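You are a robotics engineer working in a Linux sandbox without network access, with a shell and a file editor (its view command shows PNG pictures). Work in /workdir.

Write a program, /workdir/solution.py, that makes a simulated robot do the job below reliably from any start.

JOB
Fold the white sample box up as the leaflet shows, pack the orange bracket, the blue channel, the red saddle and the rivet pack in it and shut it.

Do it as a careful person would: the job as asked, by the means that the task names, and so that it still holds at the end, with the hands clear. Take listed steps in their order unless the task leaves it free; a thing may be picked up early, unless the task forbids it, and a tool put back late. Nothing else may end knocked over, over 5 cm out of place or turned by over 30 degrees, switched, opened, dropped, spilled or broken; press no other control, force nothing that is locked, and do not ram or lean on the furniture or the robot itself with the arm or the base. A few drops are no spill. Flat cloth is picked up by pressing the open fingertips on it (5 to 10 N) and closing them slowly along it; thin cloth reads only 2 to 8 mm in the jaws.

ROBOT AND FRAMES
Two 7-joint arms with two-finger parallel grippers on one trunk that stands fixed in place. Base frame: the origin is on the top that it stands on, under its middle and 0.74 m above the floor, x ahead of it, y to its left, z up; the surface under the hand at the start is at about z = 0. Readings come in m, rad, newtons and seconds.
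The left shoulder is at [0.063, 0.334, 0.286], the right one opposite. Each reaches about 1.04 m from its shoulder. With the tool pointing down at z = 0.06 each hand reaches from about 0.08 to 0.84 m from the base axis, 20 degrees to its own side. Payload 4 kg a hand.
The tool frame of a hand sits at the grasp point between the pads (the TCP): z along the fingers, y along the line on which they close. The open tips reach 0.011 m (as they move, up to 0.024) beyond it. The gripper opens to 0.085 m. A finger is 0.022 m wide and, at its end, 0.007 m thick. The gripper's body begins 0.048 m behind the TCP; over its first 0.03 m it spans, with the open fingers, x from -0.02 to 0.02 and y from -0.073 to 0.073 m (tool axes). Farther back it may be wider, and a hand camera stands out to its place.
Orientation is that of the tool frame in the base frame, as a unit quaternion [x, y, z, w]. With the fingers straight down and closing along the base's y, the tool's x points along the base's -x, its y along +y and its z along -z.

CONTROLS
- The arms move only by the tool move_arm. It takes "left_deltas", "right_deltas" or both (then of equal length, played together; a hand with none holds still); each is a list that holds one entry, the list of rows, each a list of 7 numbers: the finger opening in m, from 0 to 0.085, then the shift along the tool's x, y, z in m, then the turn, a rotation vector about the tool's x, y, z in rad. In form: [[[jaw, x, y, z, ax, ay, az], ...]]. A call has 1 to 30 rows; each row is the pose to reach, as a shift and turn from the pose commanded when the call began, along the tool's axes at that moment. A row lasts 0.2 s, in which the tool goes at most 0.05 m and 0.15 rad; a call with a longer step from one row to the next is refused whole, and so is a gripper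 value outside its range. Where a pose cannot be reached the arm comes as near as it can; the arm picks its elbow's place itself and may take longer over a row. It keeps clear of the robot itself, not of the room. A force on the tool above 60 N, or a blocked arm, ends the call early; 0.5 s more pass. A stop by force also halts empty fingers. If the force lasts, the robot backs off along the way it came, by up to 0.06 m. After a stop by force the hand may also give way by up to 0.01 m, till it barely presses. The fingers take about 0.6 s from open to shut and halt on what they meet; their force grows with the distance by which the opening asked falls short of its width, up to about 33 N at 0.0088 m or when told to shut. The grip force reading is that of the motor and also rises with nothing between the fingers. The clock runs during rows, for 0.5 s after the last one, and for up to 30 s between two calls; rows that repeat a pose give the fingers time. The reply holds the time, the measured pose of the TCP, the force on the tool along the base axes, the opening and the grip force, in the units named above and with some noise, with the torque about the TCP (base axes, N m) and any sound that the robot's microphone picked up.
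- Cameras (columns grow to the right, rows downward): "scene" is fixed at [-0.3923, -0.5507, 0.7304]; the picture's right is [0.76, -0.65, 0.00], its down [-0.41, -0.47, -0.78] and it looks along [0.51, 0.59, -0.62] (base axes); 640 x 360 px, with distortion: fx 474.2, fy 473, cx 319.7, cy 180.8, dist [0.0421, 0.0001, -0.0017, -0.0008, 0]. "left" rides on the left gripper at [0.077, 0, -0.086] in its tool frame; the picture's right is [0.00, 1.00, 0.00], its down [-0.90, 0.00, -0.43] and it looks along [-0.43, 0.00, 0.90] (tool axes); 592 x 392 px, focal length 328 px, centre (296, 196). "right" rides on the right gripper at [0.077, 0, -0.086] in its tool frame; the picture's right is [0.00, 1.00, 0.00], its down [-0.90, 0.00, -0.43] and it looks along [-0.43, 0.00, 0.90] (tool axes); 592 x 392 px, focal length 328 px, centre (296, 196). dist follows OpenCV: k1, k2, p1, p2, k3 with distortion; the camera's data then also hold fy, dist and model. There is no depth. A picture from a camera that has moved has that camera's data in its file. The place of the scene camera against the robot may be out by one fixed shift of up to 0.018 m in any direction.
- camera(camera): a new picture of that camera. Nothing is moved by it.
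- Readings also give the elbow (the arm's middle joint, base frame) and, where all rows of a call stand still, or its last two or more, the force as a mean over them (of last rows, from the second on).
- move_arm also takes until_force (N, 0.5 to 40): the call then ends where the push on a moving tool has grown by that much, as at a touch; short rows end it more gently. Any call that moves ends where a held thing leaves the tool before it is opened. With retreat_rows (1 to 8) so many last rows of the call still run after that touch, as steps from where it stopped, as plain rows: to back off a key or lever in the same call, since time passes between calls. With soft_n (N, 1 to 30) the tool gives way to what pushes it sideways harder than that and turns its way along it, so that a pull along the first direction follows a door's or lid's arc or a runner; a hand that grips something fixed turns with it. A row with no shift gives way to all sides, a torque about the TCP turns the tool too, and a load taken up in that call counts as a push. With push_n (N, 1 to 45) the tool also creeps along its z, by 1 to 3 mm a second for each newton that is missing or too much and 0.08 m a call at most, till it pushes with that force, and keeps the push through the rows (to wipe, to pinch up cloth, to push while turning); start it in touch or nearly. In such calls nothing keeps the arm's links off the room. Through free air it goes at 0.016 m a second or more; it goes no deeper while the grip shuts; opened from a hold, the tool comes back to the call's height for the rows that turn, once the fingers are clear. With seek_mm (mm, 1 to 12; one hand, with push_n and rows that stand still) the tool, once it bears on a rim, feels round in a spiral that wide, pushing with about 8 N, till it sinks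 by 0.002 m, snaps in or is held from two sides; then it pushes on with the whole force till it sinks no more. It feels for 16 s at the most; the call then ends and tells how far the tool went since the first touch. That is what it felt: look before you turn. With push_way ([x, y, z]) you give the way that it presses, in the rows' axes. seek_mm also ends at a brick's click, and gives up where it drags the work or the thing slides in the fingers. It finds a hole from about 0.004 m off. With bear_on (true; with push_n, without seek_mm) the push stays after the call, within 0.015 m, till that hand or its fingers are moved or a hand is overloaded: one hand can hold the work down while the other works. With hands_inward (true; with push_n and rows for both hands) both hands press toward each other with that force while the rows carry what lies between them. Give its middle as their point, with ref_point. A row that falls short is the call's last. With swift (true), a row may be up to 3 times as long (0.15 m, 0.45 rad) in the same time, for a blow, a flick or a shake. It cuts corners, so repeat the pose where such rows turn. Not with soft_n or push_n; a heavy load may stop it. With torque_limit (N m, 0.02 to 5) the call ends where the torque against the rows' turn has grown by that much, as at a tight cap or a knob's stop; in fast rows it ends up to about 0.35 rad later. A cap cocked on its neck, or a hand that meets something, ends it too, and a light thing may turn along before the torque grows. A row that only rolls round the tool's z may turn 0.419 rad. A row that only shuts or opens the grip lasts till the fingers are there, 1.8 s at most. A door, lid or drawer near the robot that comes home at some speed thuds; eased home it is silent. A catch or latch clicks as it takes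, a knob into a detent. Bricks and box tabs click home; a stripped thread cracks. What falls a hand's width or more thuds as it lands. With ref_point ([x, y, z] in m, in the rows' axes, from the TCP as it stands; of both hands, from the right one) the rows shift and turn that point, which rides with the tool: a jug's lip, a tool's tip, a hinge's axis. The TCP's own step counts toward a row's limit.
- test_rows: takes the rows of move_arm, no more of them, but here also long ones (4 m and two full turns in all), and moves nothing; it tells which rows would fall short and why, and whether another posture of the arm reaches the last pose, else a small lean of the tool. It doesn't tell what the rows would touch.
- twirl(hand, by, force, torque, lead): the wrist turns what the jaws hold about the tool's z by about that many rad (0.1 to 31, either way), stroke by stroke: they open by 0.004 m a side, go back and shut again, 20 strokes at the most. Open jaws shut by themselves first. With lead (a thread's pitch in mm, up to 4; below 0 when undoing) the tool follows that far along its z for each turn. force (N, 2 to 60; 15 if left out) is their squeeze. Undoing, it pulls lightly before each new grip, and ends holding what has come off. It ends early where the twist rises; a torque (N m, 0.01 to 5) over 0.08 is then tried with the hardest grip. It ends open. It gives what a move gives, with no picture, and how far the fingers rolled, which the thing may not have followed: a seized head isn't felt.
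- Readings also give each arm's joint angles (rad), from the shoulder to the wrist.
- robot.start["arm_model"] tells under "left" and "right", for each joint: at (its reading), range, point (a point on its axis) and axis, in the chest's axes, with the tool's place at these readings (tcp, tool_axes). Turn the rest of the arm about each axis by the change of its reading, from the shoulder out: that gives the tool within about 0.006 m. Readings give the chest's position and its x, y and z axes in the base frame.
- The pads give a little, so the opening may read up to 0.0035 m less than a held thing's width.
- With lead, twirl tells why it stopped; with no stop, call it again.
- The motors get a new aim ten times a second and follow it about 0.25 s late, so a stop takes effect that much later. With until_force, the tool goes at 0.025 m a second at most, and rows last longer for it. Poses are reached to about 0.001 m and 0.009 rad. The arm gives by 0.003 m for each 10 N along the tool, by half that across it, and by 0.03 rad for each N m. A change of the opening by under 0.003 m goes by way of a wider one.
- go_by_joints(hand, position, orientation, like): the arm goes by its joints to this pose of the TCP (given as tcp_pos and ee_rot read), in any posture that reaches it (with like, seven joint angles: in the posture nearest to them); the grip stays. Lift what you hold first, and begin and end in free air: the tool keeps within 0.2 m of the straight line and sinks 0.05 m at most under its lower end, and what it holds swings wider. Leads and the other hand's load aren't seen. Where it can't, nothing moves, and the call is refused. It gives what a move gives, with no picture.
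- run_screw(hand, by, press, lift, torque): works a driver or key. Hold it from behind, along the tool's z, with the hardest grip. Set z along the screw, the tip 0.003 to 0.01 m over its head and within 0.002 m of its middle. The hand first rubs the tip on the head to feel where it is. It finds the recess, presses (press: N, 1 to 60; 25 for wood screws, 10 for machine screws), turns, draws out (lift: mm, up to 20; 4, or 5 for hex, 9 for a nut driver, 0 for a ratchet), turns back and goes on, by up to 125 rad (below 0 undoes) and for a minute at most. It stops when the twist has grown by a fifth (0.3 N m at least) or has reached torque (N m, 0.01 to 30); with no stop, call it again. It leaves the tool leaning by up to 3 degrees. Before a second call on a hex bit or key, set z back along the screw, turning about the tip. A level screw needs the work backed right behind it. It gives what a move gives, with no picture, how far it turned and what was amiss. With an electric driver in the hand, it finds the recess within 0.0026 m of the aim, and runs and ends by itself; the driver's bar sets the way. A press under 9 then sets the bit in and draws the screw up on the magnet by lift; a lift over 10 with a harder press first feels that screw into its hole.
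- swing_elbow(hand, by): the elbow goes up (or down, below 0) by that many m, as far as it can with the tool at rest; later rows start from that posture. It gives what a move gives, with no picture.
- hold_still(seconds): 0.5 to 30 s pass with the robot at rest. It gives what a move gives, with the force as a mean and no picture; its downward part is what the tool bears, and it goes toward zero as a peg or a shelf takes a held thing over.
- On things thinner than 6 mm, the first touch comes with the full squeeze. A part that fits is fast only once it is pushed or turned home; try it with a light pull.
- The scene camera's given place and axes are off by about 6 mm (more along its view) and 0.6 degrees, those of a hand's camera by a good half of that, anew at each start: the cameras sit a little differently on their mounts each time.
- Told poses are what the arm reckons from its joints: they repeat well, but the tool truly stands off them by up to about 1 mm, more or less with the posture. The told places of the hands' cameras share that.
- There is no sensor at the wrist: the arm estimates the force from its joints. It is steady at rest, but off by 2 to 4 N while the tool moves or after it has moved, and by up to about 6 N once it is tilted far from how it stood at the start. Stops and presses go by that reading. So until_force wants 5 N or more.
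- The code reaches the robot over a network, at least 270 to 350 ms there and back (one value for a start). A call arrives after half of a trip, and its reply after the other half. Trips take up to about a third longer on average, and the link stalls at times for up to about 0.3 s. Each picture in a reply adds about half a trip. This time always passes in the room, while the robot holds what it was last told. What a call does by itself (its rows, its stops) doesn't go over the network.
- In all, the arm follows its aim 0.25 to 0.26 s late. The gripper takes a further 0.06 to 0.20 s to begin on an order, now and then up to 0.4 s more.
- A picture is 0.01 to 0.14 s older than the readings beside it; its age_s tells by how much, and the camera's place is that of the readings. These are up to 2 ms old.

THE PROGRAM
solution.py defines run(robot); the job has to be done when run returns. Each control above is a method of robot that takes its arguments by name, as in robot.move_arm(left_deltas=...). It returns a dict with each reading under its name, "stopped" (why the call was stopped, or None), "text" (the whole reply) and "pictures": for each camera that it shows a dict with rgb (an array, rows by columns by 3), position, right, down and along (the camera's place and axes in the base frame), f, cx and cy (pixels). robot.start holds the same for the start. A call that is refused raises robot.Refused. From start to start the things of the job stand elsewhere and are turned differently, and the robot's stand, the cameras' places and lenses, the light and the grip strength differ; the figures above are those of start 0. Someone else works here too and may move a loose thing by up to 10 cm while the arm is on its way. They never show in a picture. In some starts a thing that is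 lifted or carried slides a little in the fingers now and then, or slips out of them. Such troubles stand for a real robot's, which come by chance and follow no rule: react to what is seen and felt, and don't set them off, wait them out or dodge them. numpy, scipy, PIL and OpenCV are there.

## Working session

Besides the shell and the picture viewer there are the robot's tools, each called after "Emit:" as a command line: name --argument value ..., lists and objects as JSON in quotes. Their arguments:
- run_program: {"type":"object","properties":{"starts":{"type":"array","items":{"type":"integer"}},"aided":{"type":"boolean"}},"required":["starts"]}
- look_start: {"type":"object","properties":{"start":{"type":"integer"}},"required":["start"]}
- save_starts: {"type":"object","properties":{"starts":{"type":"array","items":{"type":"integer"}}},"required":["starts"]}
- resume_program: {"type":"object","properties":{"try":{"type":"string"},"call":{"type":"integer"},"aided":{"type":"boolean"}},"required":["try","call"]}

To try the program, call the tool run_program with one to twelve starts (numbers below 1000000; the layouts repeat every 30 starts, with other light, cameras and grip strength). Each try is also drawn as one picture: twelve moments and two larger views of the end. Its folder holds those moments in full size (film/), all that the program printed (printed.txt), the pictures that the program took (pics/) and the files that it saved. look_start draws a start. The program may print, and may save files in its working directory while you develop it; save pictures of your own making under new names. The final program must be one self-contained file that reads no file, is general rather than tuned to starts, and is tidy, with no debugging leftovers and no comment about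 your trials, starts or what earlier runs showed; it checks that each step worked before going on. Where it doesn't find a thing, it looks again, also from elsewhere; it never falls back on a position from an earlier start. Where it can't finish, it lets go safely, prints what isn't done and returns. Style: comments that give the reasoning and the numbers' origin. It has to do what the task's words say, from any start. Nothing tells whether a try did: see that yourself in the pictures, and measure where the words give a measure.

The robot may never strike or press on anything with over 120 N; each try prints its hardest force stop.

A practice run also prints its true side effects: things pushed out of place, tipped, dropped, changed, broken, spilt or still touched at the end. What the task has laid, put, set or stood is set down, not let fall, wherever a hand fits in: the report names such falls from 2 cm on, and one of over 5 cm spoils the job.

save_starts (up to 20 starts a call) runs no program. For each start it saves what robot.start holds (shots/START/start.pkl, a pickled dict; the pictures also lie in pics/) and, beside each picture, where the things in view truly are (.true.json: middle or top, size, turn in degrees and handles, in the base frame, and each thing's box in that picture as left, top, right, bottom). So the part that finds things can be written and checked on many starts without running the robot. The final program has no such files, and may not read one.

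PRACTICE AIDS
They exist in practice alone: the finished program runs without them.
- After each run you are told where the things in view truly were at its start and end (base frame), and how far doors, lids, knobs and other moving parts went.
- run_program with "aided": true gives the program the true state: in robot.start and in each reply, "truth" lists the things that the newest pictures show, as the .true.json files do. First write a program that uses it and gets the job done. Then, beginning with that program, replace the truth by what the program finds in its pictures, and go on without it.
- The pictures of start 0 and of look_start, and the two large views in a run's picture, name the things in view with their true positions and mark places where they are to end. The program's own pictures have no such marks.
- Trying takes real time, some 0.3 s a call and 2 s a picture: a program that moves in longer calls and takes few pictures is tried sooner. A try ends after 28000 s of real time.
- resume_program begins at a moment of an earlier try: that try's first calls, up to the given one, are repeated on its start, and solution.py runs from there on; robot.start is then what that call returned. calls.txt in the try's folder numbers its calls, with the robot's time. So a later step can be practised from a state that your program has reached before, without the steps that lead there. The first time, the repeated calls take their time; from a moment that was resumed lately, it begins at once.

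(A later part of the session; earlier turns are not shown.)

```bash
cd /workdir && cat dev/src/60_job.py | head -420
```

```text
# ---------------------------------------------------------------- the job

# Where the box is worked on, midway between the mast and the nearest that the leaflet stands.
TRAY_PLACE = on_table(0.21, 0, 180)         # the front wall ahead, so each arm has a side
ROLL_PLACE = on_table(0.23, 0.06, 180)      # off the middle, so the holding hand can lean past the mast
LID_PLACE = on_table(0.23, -0.06, 90)       # the lid for the left arm, the tray for the right one
PACK_PLACE = on_table(0.25, 0, 0)           # the lid ahead, out of the way
SHUT_PLACE = on_table(0.22, -0.085, 105)    # the hands face each other, clear of the mast
BACK_CREASE = PANELS["back wall"].crease
FRONT_CREASE = PANELS["front wall"].crease
FRONT = ("front wall", "wall top", "inner wall")


def placed(frame, stroke):
    return [(frame @ tool, jaw, pace) for tool, jaw, pace in stroke]


class Job(Bench):
    """The leaflet's steps."""

    home = station = TRAY_PLACE

    def make_room(self):
        """Clears a circle in which the flat blank can be turned, and pushes it there."""
        self.survey()
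        station = self.stations(TRAY_PLACE)[0]
        self.clear_way(self.route(station) + [station @ turn(UP, degrees, MIDDLE[:3, 3]) for degrees in range(0, 360, 15)])
        self.settle(TRAY_PLACE)

    def settle(self, home):
        """Moves the box to the free place nearest to home."""
        self.home, self.station = home, self.stations(home)[0]
        self.shift(self.station)

    def take_up(self, crease, works, helps, height=ABOVE, pairs=0.0):
        """Brings one hand above one of the works and the other above one of the helps, and gives the plan.

        Both are lists of strokes in a crease's frame, best first. Where the arms have too little
        room for them, the box is moved.
        """
        def plan_at(frame):
            return self.rig.plan_two(*(frame @ crease @ r for r in runs), liking)

        runs = [np.array([key_poses([row[0] for row in s], height) for s in strokes]) for strokes in (works, helps)]
        card = self.box.at(np.linalg.inv(crease)).balls()
        cramped = np.array([gap(moved(run[1], HAND_BALLS[1:]), card) < 0 for run in runs[1]])
        liking = np.linspace(0, -0.2, len(works))[:, None] + np.linspace(0, -0.1, len(helps)) - cramped + pairs
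        for _ in range(5):
            if apart(self.box.frame, self.station) > 0.04:
                self.shift(self.station)
            plan = plan_at(self.box.frame)
            if plan.ease < 0.3:
                best = plan.ease + 0.15
                for frame in self.stations(self.home)[:40]:
                    if best < 0.5 and (ease := plan_at(frame).ease) > best:
                        best, self.station = ease, frame
                self.shift(self.station)
                plan = plan_at(self.box.frame)
            if self.approach(plan):
                return plan
        raise Trouble("the box does not stay in its place")

    def stroke(self, hand, crease, stroke, **options):
        return self.rig.move(hand, placed(self.box.frame_for(hand) @ crease, stroke), **options)

    def given(self, hand, crease):
        """How far a hand has given way, in mm along a crease's axes."""
        return (self.rig.tool(hand) - self.rig.aim[hand])[:3, 3] @ (self.box.frame @ crease)[:3, :3] / MM

    @contextlib.contextmanager
    def held(self, crease, works, holds, give=0.01, height=ABOVE):
        """One hand holds the box down while the other works; gives that hand and the number of its stroke."""
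        plan = self.take_up(crease, works, holds, height)
        with self.rig.attempt():
            self.rig.press(other(plan.hand), self.box.frame @ crease @ holds[plan.help][0][0], give)
        with self.rig.attempt():
            yield plan.hand, plan.work
        self.rig.leave([plan.hand, other(plan.hand)], height)

    def lift_edge(self, hand, crease, axes, length, squeeze):
        """Raises a flat panel by friction on its edge, as the fingers are too blunt to get under it.

        The arm gives about 0.5 mm for each newton, so a squeeze of 6 mm makes 12 N. How far it
        has given way also tells the edge's exact place.
        """
        self.stroke(hand, crease, [face(length + 6, 0, 6, axes, 2 * EASY), face(length + 5, 0, 1, axes, SLOW),
                                   face(length + 1, 0, 0.6, axes, SLOW), face(length, 0, -0.6, axes, SLOW),
                                   face(length - squeeze, 0, -0.4, axes, SLOW)])
        radius = length - squeeze + np.clip(self.given(hand, crease)[0] - squeeze, -4, 4)
        self.stroke(hand, crease, [face(radius * cosd(a), 0, radius * sind(a) - 0.4, axes)
                                   for a in np.linspace(0, 53, int(radius / 3.7) + 2)]
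                    + [face(length + 6, 0, 18, axes, EASY)])

    def raise_panel(self, name, length, over, least, holds, squeeze=6.0, give=0.01, height=ABOVE):
        """Folds a panel up from the table until it stays at the least angle or more."""
        crease = PANELS[name].crease
        moving = [n for n in PANELS if name in (n, PANELS[n].parent)]
        for _ in until(lambda: self.box.angles[name] >= least, 5, f"the {name} does not stay up"):
            self.rock(self.box.angles["back wall"])
            works = [fold_up(axes, length, over) for axes in EDGE_AXES]
            with self.held(crease, works, holds, give, height) as (hand, k):
                if self.box.angles[name] < 15:
                    self.lift_edge(hand, crease, EDGE_AXES[k], length, squeeze)
                self.stroke(hand, crease, works[k])
            # Folding a side that far presses its ears on the card beneath, which bends them back.
            self.see_box([{n: angle if n == name else -17 * (angle > 60) for n in moving}
                          for angle in range(0, 112, 3)])
            if self.box.angles[name] < 15:
                squeeze, give = squeeze + 0.7, give + 0.5 * MM
            elif self.box.angles[name] > 60:
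                over += 4

    def raise_sides(self):
        for name in SIDES.values():
            self.raise_panel(name, WALL, 151, 79, holding(-110))

    def turn_ears_in(self):
        options = [(way, np.array(lean)) for lean in ((0, 0), (0, -9), (0, 9), (-6, -9), (-6, 9))
                   for way in (0, 180, 30, -30, 150, 210)]
        for (s, end), name in EARS.items():
            side = SIDES[s]
            for count in until(lambda: self.box.angles[name] > 78, 4, f"the {name} does not stay in"):
                start = min(self.box.angles[name] - 20, 40)
                works = [fold_ear(*option, -s * end, start, 159 + 2 * count) for option in options]
                with self.held(PANELS[side].crease, works, holding(-120, (0, 25, -25))) as (hand, k):
                    self.stroke(hand, PANELS[side].crease, works[k])
                self.see_box([{name: angle, side: self.box.angles[side]} for angle in range(-20, 120, 3)])

    def see_front(self, walls, inners):
        """The wall top's crease bends less than the inner wall's: hardly at first, then by 0.43 of it."""
        self.see_box([dict(zip(FRONT, (wall, np.interp(inner, (0, 40, 64, 110), (0, 4, 27, 47)), inner)))
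                      for wall in walls for inner in inners], from_above=True)

    def raise_front_wall(self):
        length = WALL + ROLL_TOP + INNER
        works = [[face(length + 6, 0, 15, axes)]
                 + [face(length * cosd(a) - 2, 0, length * sind(a) - 11, axes) for a in range(20, 61, 10)]
                 + [face(19, 0, 69, axes)] + [face(0, 0, 72, axes)] * DWELL + [face(70, 0, 60, axes, EASY)]
                 for axes in EDGE_AXES]
        for count in until(lambda: self.box.angles["front wall"] > 33, 5, "the front wall does not stay up"):
            with self.held(FRONT_CREASE, works, holding(-98), height=0.11) as (hand, k):
                if self.box.angles["front wall"] < 15:
                    self.lift_edge(hand, FRONT_CREASE, EDGE_AXES[k], length, (6.6, 7.2, 6, 7.8, 6.6)[count])
                self.stroke(hand, FRONT_CREASE, works[k])
            self.see_front(range(0, 70, 2), range(0, 50, 8))

    def roll_front_wall(self):
        self.settle(ROLL_PLACE)
        for _ in range(8):
            if self.box.angles["inner wall"] < 25:
                works = [crimp(way, self.box.angles["front wall"]) for way in (90, -90)]
                with self.held(FRONT_CREASE, works, holding(-98), height=0.11) as (hand, k):
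                    self.stroke(hand, FRONT_CREASE, works[k])
            elif self.lock_front_wall():
                self.box = self.box.folded(dict.fromkeys([*FRONT, *SIDES.values(), *EARS.values()], 89.5))
                self.see_box([{EARS[s, 1]: 88 for s in SIDES}])
                return
            self.see_front(range(20, 95, 3), range(0, 120, 5))
        raise Trouble("the inner wall's tabs do not lock")

    def lock_front_wall(self):
        """Rolls the inner wall in and presses its tabs into their slots; tells whether both clicked."""
        rig, clicks = self.rig, self.rig.clicks
        options = [(way, aside) for aside in (0, 6, -6) for way in (0, 180)]
        works = [roll_in(*option, [self.box.angles[name] for name in FRONT]) for option in options]
        with self.held(FRONT_CREASE, works, holding(-102, leans=(30, 38)), 0.0105, 0.11) as (hand, k):
            self.stroke(hand, FRONT_CREASE, works[k])
            if self.given(hand, FRONT_CREASE)[0] > -1.5:      # its spring pushes the hand 3 mm away
                raise Trouble("the inner wall slipped off the fingers")
            helper, way = other(hand), options[k][0]
            side = np.sign(rig.arms[helper].shoulder @ (self.box.frame @ FRONT_CREASE)[:3, 1])
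            # The rolling hand keeps the wall in and takes over the holding, to its own side.
            axes = hand_axes(way, (0, -6 * side))
            self.stroke(hand, FRONT_CREASE, [tip(-25, -20 * side, 7, axes), tip(-24, -20 * side, -3, axes, SLOW)])
            rig.leave([helper], 0.13)
            leans = [hand_axes(camera * side, (0, lean * side)) for lean in (24, 16, 30) for camera in (90, -90)]
            pinches = [[middle(x, 60 * side, 15, a, jaw) for x, jaw in [(-6, 36), (-5, 20), (-4, 12)] + [(-3.5, 7)] * 4]
                       for a in leans]
            plan = rig.plan_one(self.box.frame @ FRONT_CREASE @ [key_poses([pinch[0][0]], 0.12) for pinch in pinches],
                                np.linspace(0, -0.1, len(pinches)), [helper])
            if plan.ease <= -0.2:
                raise Trouble("there is no room for both hands at the front wall")
            self.travel(plan.goals)
            self.stroke(helper, FRONT_CREASE, [(hover(pinches[plan.work][0][0], 0.06), 0.036, EASY), *pinches[plan.work]])
            # Pinched shut, the double wall has its tabs over the slots; they go in at about 40 N.
            self.stroke(hand, FRONT_CREASE, [tip(-27, -20 * side, 12, axes), tip(-30, -22 * side, 53, axes, EASY),
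                                             tip(-10, -22 * side, 53, axes), tip(-10, -22 * side, 40, axes)])
            for z in (27, 24, 21, 19):
                if rig.force(hand)[2] < 44:
                    self.stroke(hand, FRONT_CREASE, [tip(-10, -22 * side, z, axes, SLOW)])
            rig.leave([hand], 0.11)
        return rig.clicks >= clicks + 2

    def raise_back_wall(self):
        """Folds the back crease by lifting the tray, which leaves the lid on the table for the next step."""
        self.settle(LID_PLACE)
        works = [tip_up(axes) for axes in EDGE_AXES]
        crease = PANELS["base"].crease
        for _ in until(lambda: self.box.angles["back wall"] > 35, 4, "the back wall does not stay up"):
            with self.held(crease, works, holding(-24, leans=(35, 42), asides=(0, -25, 25)), height=0.14) as (hand, k):
                self.stroke(hand, crease, works[k])
            self.see_box([{"base": tilt * up, "back wall": tilt} for up in (0, 1) for tilt in range(0, 66, 2)])

    def rock(self, tilt):
        """Rocks the box about its back crease, on to its lid or, with no tilt, on to its base."""
        name, u = ("lid", 150) if tilt > 20 else ("wall top", -101.5)
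        for _ in until(lambda: abs(self.box.angles["base"] - tilt) < 10, 6, "the box does not rock over"):
            boxes = [self.box.at(np.eye(4)).folded({"base": t}) for t in np.linspace(self.box.angles["base"], tilt, 9)]
            points = [apply(box.places[name], MM * np.array([u, 0, HALF])) / MM + 3 * UP for box in boxes]
            works = [[tip(*p, hand_axes(way), EASY) for p in [points[0] + 12 * UP, *points]] for way in (0, 180, 90, -90)]
            plan = self.rig.plan_one(self.box.frame @ [key_poses([row[0] for row in s], 0.15) for s in works])
            if self.approach(plan):
                with self.rig.attempt():
                    self.stroke(plan.hand, np.eye(4), works[plan.work])
                self.rig.leave([plan.hand], 0.16)
                self.see_box([{"base": tilt}, {"base": self.box.angles["base"]}])

    def turn_wings_and_flap_in(self):
        """The flap is left springy: its rubbing on the inner wall is what keeps the lid shut."""
        for name in WINGS.values():
            self.raise_panel(name, WING, 156, 87, holding(-110), height=0.14)
        holds = [[tip(-55, 42 * s, CARD, hand_axes(way * s, (lean, aside * s)))]
                 for lean, aside in ((-10, 30), (-15, 35)) for s in (1, -1) for way in (90, 120, 60)]
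        self.raise_panel("flap", FLAP, 102, 42, holds, 7.5, 0.0135, 0.14)
        self.rock(0)

    def pack(self):
        self.settle(PACK_PLACE)
        for _ in until(lambda: all(map(self.inside, PARTS)), 20, "the parts do not stay in the box"):
            if apart(self.box.frame, self.station) > 0.04:
                self.shift(self.station)
            name = next(name for name in PARTS if not self.inside(name))
            slot = self.box.frame @ pose((0.004, PARTS[name].slot, CARD * MM))
            if not self.move_part(name, [slot, slot @ turn(UP, 180)], 0.048):
                # No grip suits both ends of the way, so the part is first turned as it is to lie.
                if not self.set_aside(name, self.swept([self.box.frame]), self.parts[name][:3, 3] * [0, 0.8, 0] + [0.3, 0, 0],
                                      heading(slot) + np.array([0, 180, 45, -45, 135, -135])):
                    raise Trouble(f"the hands cannot get at the {name}")
            self.see_box()
            if all(map(self.inside, PARTS)):      # a last look, in case one has been disturbed since
                views = self.look_at([self.box.frame[:3, 3]], (0, 30, -30), 0.28)
                self.parts.update({n: frame for n in PARTS if (frame := find_part(views, n, self.box)) is not None})

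    def shut_lid(self):
        for _ in until(lambda: self.box.angles["back wall"] + self.box.angles["lid"] > 172, 4, "the lid does not stay shut"):
            if self.box.angles["flap"] < 10:
                raise Trouble("the flap has lost its crease")
            self.settle(SHUT_PLACE)
            self.tuck_lid_in()
            self.see_box([{"back wall": back, "lid": lid, "flap": flap} for back in range(30, 95, 6)
                          for lid in range(0, 97, 6) for flap in ((90,) if back + lid > 155 else (0, 50))], from_above=True)
        # A flap left outside would have let the lid spring open, but a wing would lie flat on the side.
        self.see_box([dict(zip(WINGS.values(), angles)) for angles in itertools.product((5, 90), repeat=2)])
        if min(self.box.angles[name] for name in WINGS.values()) < 45:
            raise Trouble("a wing of the lid is outside")

    def tuck_lid_in(self):
        """One hand leads the lid down; the other first holds the tray, then guides the flap into it."""
        rig, angles = self.rig, self.box.angles
        slope = angles["back wall"] + angles["lid"]
        lids, asides = [(way, aside) for aside in (10, -10, 0) for way in (0, 15, -15)], (10, -10, 0)
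        swings = [swing_lid(*option, angles["back wall"], angles["lid"]) for option in lids]
        path = BEND if slope < 155 else [(-134, 48), (-120, 48), BEND[-1]]      # the flap may be on the front wall already
        bends = [bend_flap(aside, path) for aside in asides]
        holds = [tip(-121, 0, WALL - 1, hand_axes(180, (-22, aside))) for aside in asides]
        plan = self.take_up(BACK_CREASE, [[s[0], s[-1]] + [lid_finger(90, lid, *option) for lid in (60, 68, 84)]
                                          for s, option in zip(swings, lids)],
                            [[hold, hold, s[1], s[-2], s[-1]] for hold, s in zip(holds, bends)], 0.19)
        hand, helper, lid, aside = plan.hand, other(plan.hand), lids[plan.work], asides[plan.help]
        hold, bend, away = holds[plan.help][0], bends[plan.help], bend_flap(aside, [(-130, 50)])
        half_shut = lid_finger(90, max(61, slope - 88), *lid, 1.5, SLOW)
        with rig.attempt():
            rig.press(helper, self.box.frame @ BACK_CREASE @ hold, 0.006)
            self.stroke(hand, BACK_CREASE, swings[plan.work])
            self.probe("swung")
            self.stroke(helper, BACK_CREASE, [(raised(hold, 0.008), 0, EASY), bend[0]])
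            self.stroke(hand, BACK_CREASE, [half_shut])
            for guide in (bend, bend_flap(aside, [(-99, 47)]), bend_flap(aside, [(-96, 47)])):
                self.stroke(helper, BACK_CREASE, guide)
                self.probe("bent")
                self.stroke(hand, BACK_CREASE, [lid_finger(90, 72, *lid, 3, SLOW), lid_finger(90, 82, *lid, 5, SLOW)])
                self.probe("82")
                # A flap that stands on the front wall keeps the hand 11 mm up, one that hangs on the fingers more.
                if self.given(hand, BACK_CREASE)[2] < 13:
                    self.stroke(helper, BACK_CREASE, away)
                    self.probe("off")
                    if self.given(hand, BACK_CREASE)[2] < 6:
                        self.stroke(hand, BACK_CREASE, [lid_finger(90, 90, *lid, 3, SLOW)])
                        break
            else:      # the lid is let open slowly, as it would bend its flap back on a rising hand
                self.stroke(hand, BACK_CREASE, [half_shut])
                self.stroke(helper, BACK_CREASE, away)
                self.stroke(hand, BACK_CREASE, swing_lid(*lid, 45, 25)[::-1])
        rig.leave([helper, hand], 0.19)

    def let_go(self):
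        """Opens what still grips, and takes both hands up, apart and away from the box."""
        rig = self.rig
        for hand in HANDS:
            with rig.attempt():
                rig.leave([hand], 0.17)
        for hand in HANDS:
            with rig.attempt():
                rig.move(hand, [(pose((0, 0.04 * SIDE[hand], 0.02)) @ hover(rig.aim[hand], 0.17), rig.jaw[hand], EASY)])
        with rig.attempt():
            self.travel({hand: rig.rests[hand][0] for hand in HANDS})

    def see_through(self, step):
        """Does a step. Each one goes by the state of the box, so after a trouble it can be taken up afresh."""
        for count in range(3):
            try:
                if count and self.foldings:
                    self.see_box(self.foldings, from_above=True)
                step()
                return True
            except (Trouble, self.rig.robot.Refused) as why:
                print("Trouble:", why)
                self.let_go()
        return False


def run(robot):
    job = Job(robot)
    steps = [("making room", job.make_room), ("sides up", job.raise_sides), ("ears in", job.turn_ears_in),
             ("front wall up", job.raise_front_wall), ("front wall rolled in", job.roll_front_wall),
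             ("back wall up", job.raise_back_wall), ("wings and flap in", job.turn_wings_and_flap_in),
             ("parts packed", job.pack), ("lid shut", job.shut_lid)]
    for k, (_, step) in enumerate(steps):
        if not job.see_through(step):
            print("Not done:", ", ".join(name for name, _ in steps[k:]))
            return
    job.let_go()
    print("The box is folded, packed and shut.")
```

```bash
cd /workdir && cat dev/src/10_head.py dev/src/20_arm.py dev/src/30_rig.py
```

```text
"""Folds the white sample box as its leaflet shows, packs the four parts and shuts it."""
import collections
import contextlib
import functools
import itertools

import cv2
import numpy as np
from scipy.ndimage import map_coordinates
from scipy.optimize import least_squares, nnls
from scipy.sparse.csgraph import dijkstra
from scipy.spatial.transform import Rotation

HANDS = ("left", "right")
SIDE = {"left": 1, "right": -1}
UP = np.array([0.0, 0.0, 1.0])
MM = 0.001


class Trouble(Exception):
    """A step did not go as planned; the text says what is amiss."""


def until(done, tries, failure):
    """Counts off tries for as long as a piece of work is not done."""
    for count in range(tries):
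        if done():
            return
        yield count
    if not done():
        raise Trouble(failure)


# ---------------------------------------------------------------- geometry

def unit(v):
    v = np.asarray(v, float)
    return v / np.linalg.norm(v, axis=-1, keepdims=True)


def sind(degrees):
    return np.sin(np.radians(degrees))


def cosd(degrees):
    return np.cos(np.radians(degrees))


def wrap(angle, period=360):
    """The angle nearest to zero that is the same but for whole periods."""
    return (angle + period / 2) % period - period / 2


def pose(place=(0, 0, 0), axes=np.eye(3)):
    out = np.eye(4)
    out[:3, :3], out[:3, 3] = axes, place
    return out


def turn(axis, degrees, about=(0, 0, 0)):
    """The rigid motion that turns about a line."""
    axes = Rotation.from_rotvec(unit(axis) * np.radians(degrees)).as_matrix()
    return pose(about - axes @ np.asarray(about, float), axes)


def on_table(x, y, degrees):
    return pose((x, y, 0)) @ turn(UP, degrees)


def heading(frame):
    return np.degrees(np.arctan2(frame[1, 0], frame[0, 0]))


def apply(frame, points):
    return np.asarray(points, float) @ frame[:3, :3].T + frame[:3, 3]


def moved(frame, balls):
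    return np.column_stack([apply(frame, balls[:, :3]), balls[:, 3]])


def apart(a, b):
    """How much two frames on the table differ, in m; a turn counts as at 0.1 m from their origin."""
    return np.linalg.norm(a[:2, 3] - b[:2, 3]) + 0.1 * np.linalg.norm(a[:2, 0] - b[:2, 0])


def raised(frame, height):
    return pose(UP * height) @ frame


def between(a, b, step, step_rad):
    """Evenly spaced poses after a up to b, none farther apart than the given steps."""
    spin = Rotation.from_matrix(a[:3, :3].T @ b[:3, :3]).as_rotvec()
    shift = b[:3, 3] - a[:3, 3]
    n = int(max(np.linalg.norm(shift) / step, np.linalg.norm(spin) / step_rad)) + 1
    return [pose(a[:3, 3] + shift * k / n, a[:3, :3] @ Rotation.from_rotvec(spin * k / n).as_matrix())
            for k in range(1, n + 1)]


# ---------------------------------------------------------------- the robot's body

OPEN = 0.085


def tip_length(jaw):
    """How far the fingertips reach beyond the TCP.

    They ride on parallel links of 57.5 mm, which gives the stated 0.011 m open and 0.024 m shut.
    """
    return np.sqrt(0.0575 ** 2 - (jaw / 2 - 0.0055) ** 2) - 0.033


def beads(a, b, radius, count):
    """A rod as a row of balls (x, y, z, radius)."""
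    return np.column_stack([np.linspace(a, b, count), np.full(count, radius)])


# The hand, in the tool frame, and the camera mast between the arms, as
# balls; both are measured from side views.
HAND_BALLS = MM * np.vstack([
    [[0, 0, 8, 16], [0, 0, -20, 22], [0, 45, -55, 24], [0, -45, -55, 24], [0, 0, -70, 26],
     [82, 0, -97, 22], [-40, 0, -100, 22], [55, 22, -152, 30], [55, -22, -152, 30]],
    beads((0, 0, -125), (0, 0, -265), 39, 5)])
MAST_BALLS = MM * np.vstack([
    [[5, 0, 30, 50], [52, 14, 108, 24], [52, -14, 108, 24]],
    beads((5, 0, 118), (-140, 0, 720), 22, 16), [[-120, 0, 840, 80]]])


def gap(a, b):
    """The least distance between two sets of balls; leading axes are broadcast."""
    a, b = a.astype(np.float32), b.astype(np.float32)
    square = ((a[..., :3] ** 2).sum(-1)[..., None] + (b[..., :3] ** 2).sum(-1)[..., None, :]
              - 2 * a[..., :3] @ np.swapaxes(b[..., :3], -1, -2))
    return (np.sqrt(np.abs(square)) - a[..., 3, None] - b[..., None, :, 3]).min((-1, -2), initial=1)


def finger_corners(jaw=0.0):
    """The corners of both fingers' ends in the tool frame: the pads and their thicker backing."""
    return np.array([[x, side * (jaw / 2 + y), tip_length(jaw) - back] for x in (-0.011, 0.011) for side in (-1, 1)
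                     for y, back in ((0.0065, 0), (0.012, 0.006))])


def finger_balls(jaw):
    """The fingers and their links more finely than in HAND_BALLS, for work between things."""
    rows = ((0.005, 0.005, 0.006), (0.005, 0.007, 0.022), (0.012, 0.012, 0.044), (0.012, 0.024, 0.048))
    return np.array([[x * i, (jaw / 2 + y) * j, tip_length(jaw) - back, 0.007]
                     for x, y, back in rows for i in (-1, 1) for j in (-1, 1)])


def hand_axes(camera_way, lean=(0, 0)):
    """Tool axes, pointing down: the camera faces camera_way, then the wrist leans toward x and y (degrees)."""
    upright = turn(UP, camera_way)[:3, :3] * [1, -1, -1]
    return Rotation.from_rotvec(np.radians([-lean[1], lean[0], 0])).as_matrix() @ upright


def tip_at(place, axes, jaw=0.0):
    """The tool pose with the fingertips' middle over a place and their lowest corner at its height."""
    offset = axes[:, 2] * tip_length(jaw)
    offset[2] = (finger_corners(jaw) @ axes[2]).min()
    return pose(place - offset, axes)


def hover(tool, height):
    """The tool drawn back along its fingers until their tips are at a height."""
    return tool @ pose(UP * max(0, height + 0.03 - tool[2, 3]) / tool[2, 2])


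def viewpoint(target, axes, distance):
    """The tool pose whose camera has a target in the middle of what it sees above the gripper."""
    return pose(target - axes @ ([0.077, 0, -0.086] + distance * np.array([-sind(14), 0, cosd(14)])), axes)


class Arm:
    """One arm as shoulder, elbow and wrist. The links' side offsets of about 0.01 m are left out."""

    SWIVELS = np.array([-40, -20, 0, 20, 40])      # degrees of elbow swing from straight up
    MOUNT = np.array([-1, -1, 1])                  # the hand sits on the last joint by half a turn

    def __init__(self, model, chest):
        points = np.array(model["point"]) + chest
        self.low, self.high = np.array(model["range"]).T
        self.low[[1, 5]] = 0       # a straight shoulder or wrist is singular, so count it as an end
        self.shoulder = np.array([*points[0, :2], points[1, 2]])
        self.upper = np.linalg.norm(points[3] - points[1])
        self.fore = np.linalg.norm(points[5] - points[3])
        self.hand = np.linalg.norm(np.array(model["tcp"]) + chest - points[5])
        # The joints are z-y-z-y-z-y-z; the rolling ones count the other way on the right arm.
        side = -np.sign(model["axis"][0][2])
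        self.signs = np.array([-side, 1, side, 1, side, 1, side])
        self.foot = beads((*self.shoulder[:2], 0.04), self.shoulder, 0.052, 6)

    def postures(self, tools):
        """Joint angles for each swivel (first axis) and pose (second axis)."""
        swivels = np.radians(np.repeat(self.SWIVELS, len(tools)))[:, None]
        tools = np.tile(tools, (len(self.SWIVELS), 1, 1))
        line = tools[:, :3, 3] - self.hand * tools[:, :3, 2] - self.shoulder
        bend = ((line ** 2).sum(1) - self.upper ** 2 - self.fore ** 2) / (2 * self.upper * self.fore)
        bend, line = np.arccos(np.clip(bend, -1, 1))[:, None], unit(line)
        hinge = Rotation.from_rotvec(line * swivels).apply(unit(np.cross(UP, line)))
        rise = np.arctan2(self.fore * np.sin(bend), self.upper + self.fore * np.cos(bend))
        upper = Rotation.from_rotvec(-hinge * rise).apply(line)
        shoulder = Rotation.from_matrix(np.stack([np.cross(hinge, upper), hinge, upper], 2))
        wrist = (shoulder * Rotation.from_euler("Y", bend)).inv() * Rotation.from_matrix(tools[:, :3, :3] * self.MOUNT)
        q = np.hstack([shoulder.as_euler("ZYZ"), bend, wrist.as_euler("ZYZ")]) * self.signs
        return q.reshape(len(self.SWIVELS), -1, 7)

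    def leeway(self, q):
        """How far the joint nearest to one of its ends is from it, in rad.

        The elbow counts fourfold: its angle is fixed by the pose, so it does not wander.
        """
        return (np.minimum(q - self.low, self.high - q) * [1, 2, 1, 4, 1, 1, 1]).min(-1)

    def chain(self, q):
        """The elbows, the wrists and the tool axes of a list of postures."""
        angles = np.reshape(q, (-1, 7)) * self.signs
        upper = Rotation.from_euler("ZYZ", angles[:, :3])
        fore = upper * Rotation.from_euler("Y", angles[:, 3:4])
        axes = (fore * Rotation.from_euler("ZYZ", angles[:, 4:])).as_matrix() * self.MOUNT
        elbow = self.shoulder + upper.apply(UP * self.upper)
        return elbow, elbow + fore.apply(UP * self.fore), axes

    def tool(self, q):
        _, (wrist,), (axes,) = self.chain(q)
        return pose(wrist + self.hand * axes[:, 2], axes)

    def balls(self, q):
        """The hand and the links as balls, for any array of postures."""
        elbow, wrist, axes = self.chain(q)
        hand = wrist[:, None] + (HAND_BALLS[:, :3] + UP * self.hand) @ axes.transpose(0, 2, 1)
        links = np.vstack([np.linspace(wrist, elbow, 6), np.linspace(elbow, self.shoulder, 7)[1:]])
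        places = np.concatenate([hand, links.transpose(1, 0, 2)], 1)
        radii = np.broadcast_to(np.r_[HAND_BALLS[:, 3], np.full(12, 0.052)], places.shape[:2])
        return np.dstack([places, radii]).reshape(*np.shape(q)[:-1], -1, 4)


# ---------------------------------------------------------------- moving the hands

FAST, EASY, SLOW = 0.045, 0.012, 0.003      # m per row of 0.2 s
LOW = 0.05                                  # m; the parts and the tray's walls stay below this
AMPLE = 0.03                                # m of room round an arm that needs no more thought

Plan = collections.namedtuple("Plan", "score ease hand work help goals")


def other(hand):
    return HANDS[1 - HANDS.index(hand)]


class Rig:
    """Moves the hands through poses given in the base frame."""

    def __init__(self, robot):
        self.robot = robot
        self.now = robot.start
        chest = np.array(robot.start["chest position"])
        self.arms = {h: Arm(robot.start["arm_model"][h], chest) for h in HANDS}
        self.aim = {h: self.tool(h) for h in HANDS}
        self.jaw = {h: float(np.clip(self.width(h), 0, OPEN)) for h in HANDS}
        self.room = np.array([[0.0, 0.0, -9.0, 0.0]])      # balls for what stands on the table
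        self.walls = np.array([[-0.25, -0.9], [0.65, 0.9]])    # their x and y; in x as near as they ever are
        self.mounts = {h: np.zeros(6) for h in HANDS}      # how each camera sits off its told pose
        self.clicks = 0                                    # heard so far
        self.began, self.failed = [], []                   # (hand, pose) at the start of this work, and of failed work
        # Out of the way: before its own shoulder, or so high that the other arm passes under it.
        self.rests = {h: [self.goal(h, (0.36, 0.2, 0.28), hand_axes(0)), self.goal(h, (0.4, 0.36, 0.24), hand_axes(0)),
                          self.goal(h, (0.47, 0.42, 0.45), hand_axes(0, (-8, 0)))] for h in HANDS}

    def tool(self, hand):
        return pose(self.now[hand + "_tcp_pos"], Rotation.from_quat(self.now[hand + "_ee_rot"]).as_matrix())

    def joints(self, hand):
        return np.array(self.now[hand + "_joint angles"])

    def force(self, hand):
        return np.array(self.now[hand + "_ft_force"])

    def width(self, hand):
        return self.now[hand + "_width"]

    @contextlib.contextmanager
    def attempt(self):
        """Cuts a stretch of work short at a trouble; the check that follows it decides how to go on."""
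        try:
            yield
        except Trouble as why:
            print("Broke off a try:", why)
            self.failed += self.began

    def play(self, paths, **options):
        """Runs rows of (pose, jaw), a list for each moving hand; tells whether a touch ended them."""
        count = max(len(path) for path in paths.values())
        paths = {h: path + path[-1:] * (count - len(path)) for h, path in paths.items()}
        first = 0
        while first < count:
            rows = {h: self.rows(h, path[first:first + 30]) for h, path in paths.items()}
            n = min(len(r) for r in rows.values())
            self.now = self.robot.move_arm(**{h + "_deltas": [r[:n]] for h, r in rows.items()}, **options)
            self.clicks += self.now["text"].count("click")
            first += n
            for h, path in paths.items():
                self.aim[h], self.jaw[h] = path[first - 1]
            short = "out of reach" in self.now["text"]
            if short or self.now["stopped"]:
                # The robot then counts its next rows from where the hand has got to.
                for h in paths:
                    self.aim[h] = self.tool(h)
                if short or "until_force" not in options:
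                    raise Trouble(self.now["stopped"] or "a pose is out of reach")
                return True
        return False

    def rows(self, hand, path):
        """The first part of a path as rows, as far as a rotation vector tells its turn clearly."""
        rows = []
        for tool, jaw in path:
            step = np.linalg.inv(self.aim[hand]) @ tool
            spin = Rotation.from_matrix(step[:3, :3]).as_rotvec()
            if np.linalg.norm(spin) > 2.9:
                break
            rows.append([float(jaw), *step[:3, 3].tolist(), *spin.tolist()])
        return rows

    def path(self, hand, stroke):
        """Rows through a stroke: a list of (pose, jaw, m per row)."""
        rows, last, last_jaw = [], self.aim[hand], self.jaw[hand]
        for tool, jaw, pace in stroke:
            leg = between(last, tool, pace, min(0.14, pace * 15))
            rows += zip(leg, np.linspace(last_jaw, jaw, len(leg) + 1)[1:])
            last, last_jaw = tool, jaw
        return rows

    def move(self, hand, stroke, **options):
        return self.play({hand: self.path(hand, stroke)}, **options)

    def grip(self, hand, jaw):
        self.play({hand: [(self.aim[hand], jaw)] * 3})

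    def leave(self, hands, height):
        """Lets go and draws hands back along their fingers, one after the other."""
        for hand in hands:
            if self.width(hand) > self.jaw[hand] + 0.001:      # it still grips something
                self.grip(hand, min(self.width(hand) + 0.016, OPEN))
            self.move(hand, [(hover(self.aim[hand], height), self.jaw[hand], 2 * EASY)])

    def press(self, hand, touch, give):
        """Presses the shut fingertips straight down until the arm gives way by so much: 0.3 to 0.4 mm a newton.

        Beyond 12 mm the robot takes a hand for blocked as soon as the other one comes near.
        """
        self.move(hand, [(hover(touch, touch[2, 3] - 0.022), 0, 2 * EASY), (raised(touch, -give), 0, SLOW)])
        self.move(hand, [(pose(self.tool(hand)[:3, 3] - give * UP, touch[:3, :3]), 0, SLOW)])

    def clearance(self, hand, balls):
        """The room between an arm and the mast, the arms' feet, what stands around and the walls."""
        # The robot itself keeps 5 mm off the other arm's foot and 18 mm off its shoulder.
        foot = self.arms[other(hand)].foot + np.outer((5, 5, 5, 7, 12, 18), (0, 0, 0, MM))
        fixed = np.vstack([MAST_BALLS, foot, self.room])
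        walls = np.minimum(balls[..., :2] - self.walls[0], self.walls[1] - balls[..., :2]) - balls[..., 3:]
        return np.min([gap(balls, fixed), gap(balls[..., :len(HAND_BALLS), :], self.arms[hand].foot), walls.min((-1, -2))], 0)

    def at_work(self, hand):
        return self.aim[hand][2, 3] < LOW

    def rate(self, hand, runs):
        """Rates equally long runs of poses: for each its ease, its postures and the arm's balls in them.

        Ease is 0 at the very limit and 1 with 0.4 rad to the joints' ends and 30 mm of room. It is
        halved for a run that has failed, so that another one gets its turn.
        """
        arm, runs = self.arms[hand], np.asarray(runs)
        q = arm.postures(runs.reshape(-1, 4, 4)).reshape(-1, *runs.shape[:2], 7)
        ease = np.minimum(arm.leeway(q).min(2) / 0.4, 1)
        ease[np.abs(np.diff(q, axis=2)).max((2, 3), initial=0) > 3] = -1      # a joint would pass its end
        best = (ease - np.abs(arm.SWIVELS)[:, None] / 500).argmax(0), np.arange(len(runs))
        ease, balls = ease[best], arm.balls(q[best])
        for k in np.flatnonzero(ease > 0):
            ease[k] = min(ease[k], self.clearance(hand, balls[k]).min() / AMPLE)
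        for failed_hand, tool in self.failed:
            ease[(np.abs(runs[:, 0] - tool).max((1, 2)) < 0.09) & (failed_hand == hand)] *= 0.5
        return ease, q[best], balls

    def goal(self, hand, place, axes):
        """A pose and its posture; the place is given for the left hand and mirrored for the right."""
        tool = tip_at(np.multiply(place, [1, SIDE[hand], 1]), axes)
        return tool, self.rate(hand, [[tool]])[1][0, 0]

    def plan_one(self, runs, liking=0.0, hands=HANDS):
        """The best run and hand for it; the other hand makes room if it has to."""
        plans = []
        for hand in hands:
            ease, q, balls = self.rate(hand, runs)
            idle = other(hand)
            for cost, goal in enumerate([None] if self.at_work(idle) else [None, *self.rests[idle]]):
                room = gap(balls, self.arms[idle].balls(goal[1] if goal else self.joints(idle))).min(1)
                both = np.minimum(ease, room / AMPLE - 0.3)
                score = both + np.where(both > 0, liking, -9) - 0.03 * cost
                k = score.argmax()
                goals = {hand: (runs[k][0], q[k, 0]), **({idle: goal} if goal else {})}
                plans.append(Plan(score[k], both[k], hand, k, None, goals))
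        return max(plans, key=lambda plan: plan.score)

    def plan_two(self, works, helps, liking):
        """The best pair of runs, one for each hand; liking has a row for each work and a column for each help.

        The helping hand leaves its first pose first and comes to its last pose last.
        """
        plans, steps = [], np.arange(len(works[0]))
        for hand in HANDS:
            (ease, q, balls), (ease2, q2, balls2) = self.rate(hand, works), self.rate(other(hand), helps)
            rows, columns = (np.argsort(-e - np.where(e > 0, liking.max(axis), -9), kind="stable")[:120]
                             for e, axis in ((ease, 1), (ease2, 0)))
            balls2 = balls2[columns][:, [0, 1, *steps[1:-1], -2, -1]]
            for i in rows:
                room = gap(balls[i, [0, *steps, -1]], balls2).min(1)
                both = np.minimum(np.minimum(ease[i], ease2[columns]), room / AMPLE)
                uncrossed = (works[i][1, 1, 3] - helps[columns, 1, 1, 3]) * self.arms[hand].shoulder[1]
                score = both + np.where(both > 0, liking[i, columns] + np.minimum(6 * uncrossed, 0), -9)
                j = columns[score.argmax()]
                goals = {hand: (works[i][0], q[i, 0]), other(hand): (helps[j][0], q2[j, 0])}
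                plans.append(Plan(score.max(), both[score.argmax()], hand, i, j, goals))
        return max(plans, key=lambda plan: plan.score)

    def way_costs(self, hand, stops, card):
        """What it costs a hand to go from each of its stops to each, for each stop of the other hand.

        A move costs more the farther the joints turn, and much more with less than 25 mm of room.
        """
        q, beside = (np.array([posture for _, posture in stops[h]]) for h in (hand, other(hand)))
        still, costs = self.arms[other(hand)].balls(beside)[:, None], np.zeros((len(q), len(q), len(beside)))
        for i, j in itertools.combinations(range(len(q)), 2):
            balls = self.arms[hand].balls(np.linspace(q[i], q[j], 24))
            room = min(self.clearance(hand, balls).min(), gap(balls, card).min(),
                       (balls[..., 2] - balls[..., 3]).min() - LOW, 0.025)
            room = np.minimum(room, gap(balls, still).min(1))
            costs[i, j] = costs[j, i] = 1 + np.abs(q[i] - q[j]).max() + ((0.025 - room) / 0.005) ** 2
        return costs

    def detours(self, hand, ends):
        """Stops above the ends of a way and out to the hand's own side of them, in much the same postures."""
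        arm = self.arms[hand]
        for (tool, like), shift in itertools.product(ends, ((0, 0, 0.18), (0.05, 0.2 * SIDE[hand], 0.12))):
            tool = pose(shift) @ tool
            q = arm.postures(tool[None])[:, 0]
            q = q[arm.leeway(q) > 0.1]
            if len(q):
                yield tool, q[np.abs(q - like).max(1).argmin()]

    def cheapest_way(self, stops, hands, card):
        """The cost and the moves (hand, pose, posture) that take these hands from their first stop to their second."""
        left, right = (self.way_costs(hand, stops, card) for hand in HANDS)
        n, m = len(left), len(right)
        graph = np.einsum("ijk,kl->ikjl", left, np.eye(m)) + np.einsum("kli,ij->ikjl", right, np.eye(n))
        at, end, moves = 0, m * ("left" in hands) + ("right" in hands), []
        costs, onward = dijkstra(graph.reshape(n * m, n * m), indices=end, return_predecessors=True)
        while at != end:
            moves += [(hand, *stops[hand][new])
                      for hand, old, new in zip(HANDS, divmod(at, m), divmod(onward[at], m)) if new != old]
            at = onward[at]
        return costs[0], moves

    def travel(self, goals, card):
        """Takes empty hands, shut, to their (pose, posture), clear of each other and of the card's balls."""
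        if any(self.jaw.values()):
            self.play({h: [(self.aim[h], 0)] * 2 for h in HANDS})
        self.began, stops = [(hand, tool) for hand, (tool, _) in goals.items()], {}
        for hand in HANDS:
            here = self.aim[hand], self.joints(hand)
            ends = [here, goals.get(hand, here)]
            stops[hand] = ends if self.at_work(hand) else [*ends, *self.rests[hand], *self.detours(hand, ends)]
        for move in self.cheapest_way(stops, goals, card)[1]:
            self.jump(*move)

    def jump(self, hand, tool, like, splits=2):
        """Goes by the joints to a pose in free air; that also makes the aim exactly known."""
        try:
            self.now = self.robot.go_by_joints(hand=hand, position=tool[:3, 3].tolist(), like=like.tolist(),
                                               orientation=Rotation.from_matrix(tool[:3, :3]).as_quat().tolist())
        except self.robot.Refused as why:
            if not splits:
                raise Trouble(f"the {hand} arm finds no way: {why}") from None
            # A long way bulges more than the robot allows; its halves bulge a quarter as much.
            midway = (self.joints(hand) + like) / 2
            self.jump(hand, self.arms[hand].tool(midway), midway, splits - 1)
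            self.jump(hand, tool, like, splits - 1)
        self.aim[hand] = self.tool(hand) if self.now["stopped"] else tool
        if self.now["stopped"]:
            raise Trouble(self.now["stopped"])

    def look(self, hand):
        """A picture from a hand's camera."""
        body = [MAST_BALLS, self.arms[hand].balls(self.joints(hand))[len(HAND_BALLS):],
                self.arms[other(hand)].balls(self.joints(other(hand)))] + [arm.foot for arm in self.arms.values()]
        picture = self.robot.camera(camera=hand)["pictures"][hand]
        return View(hand, picture, self.mounts, self.tool(hand), self.width(hand), np.vstack(body))
```

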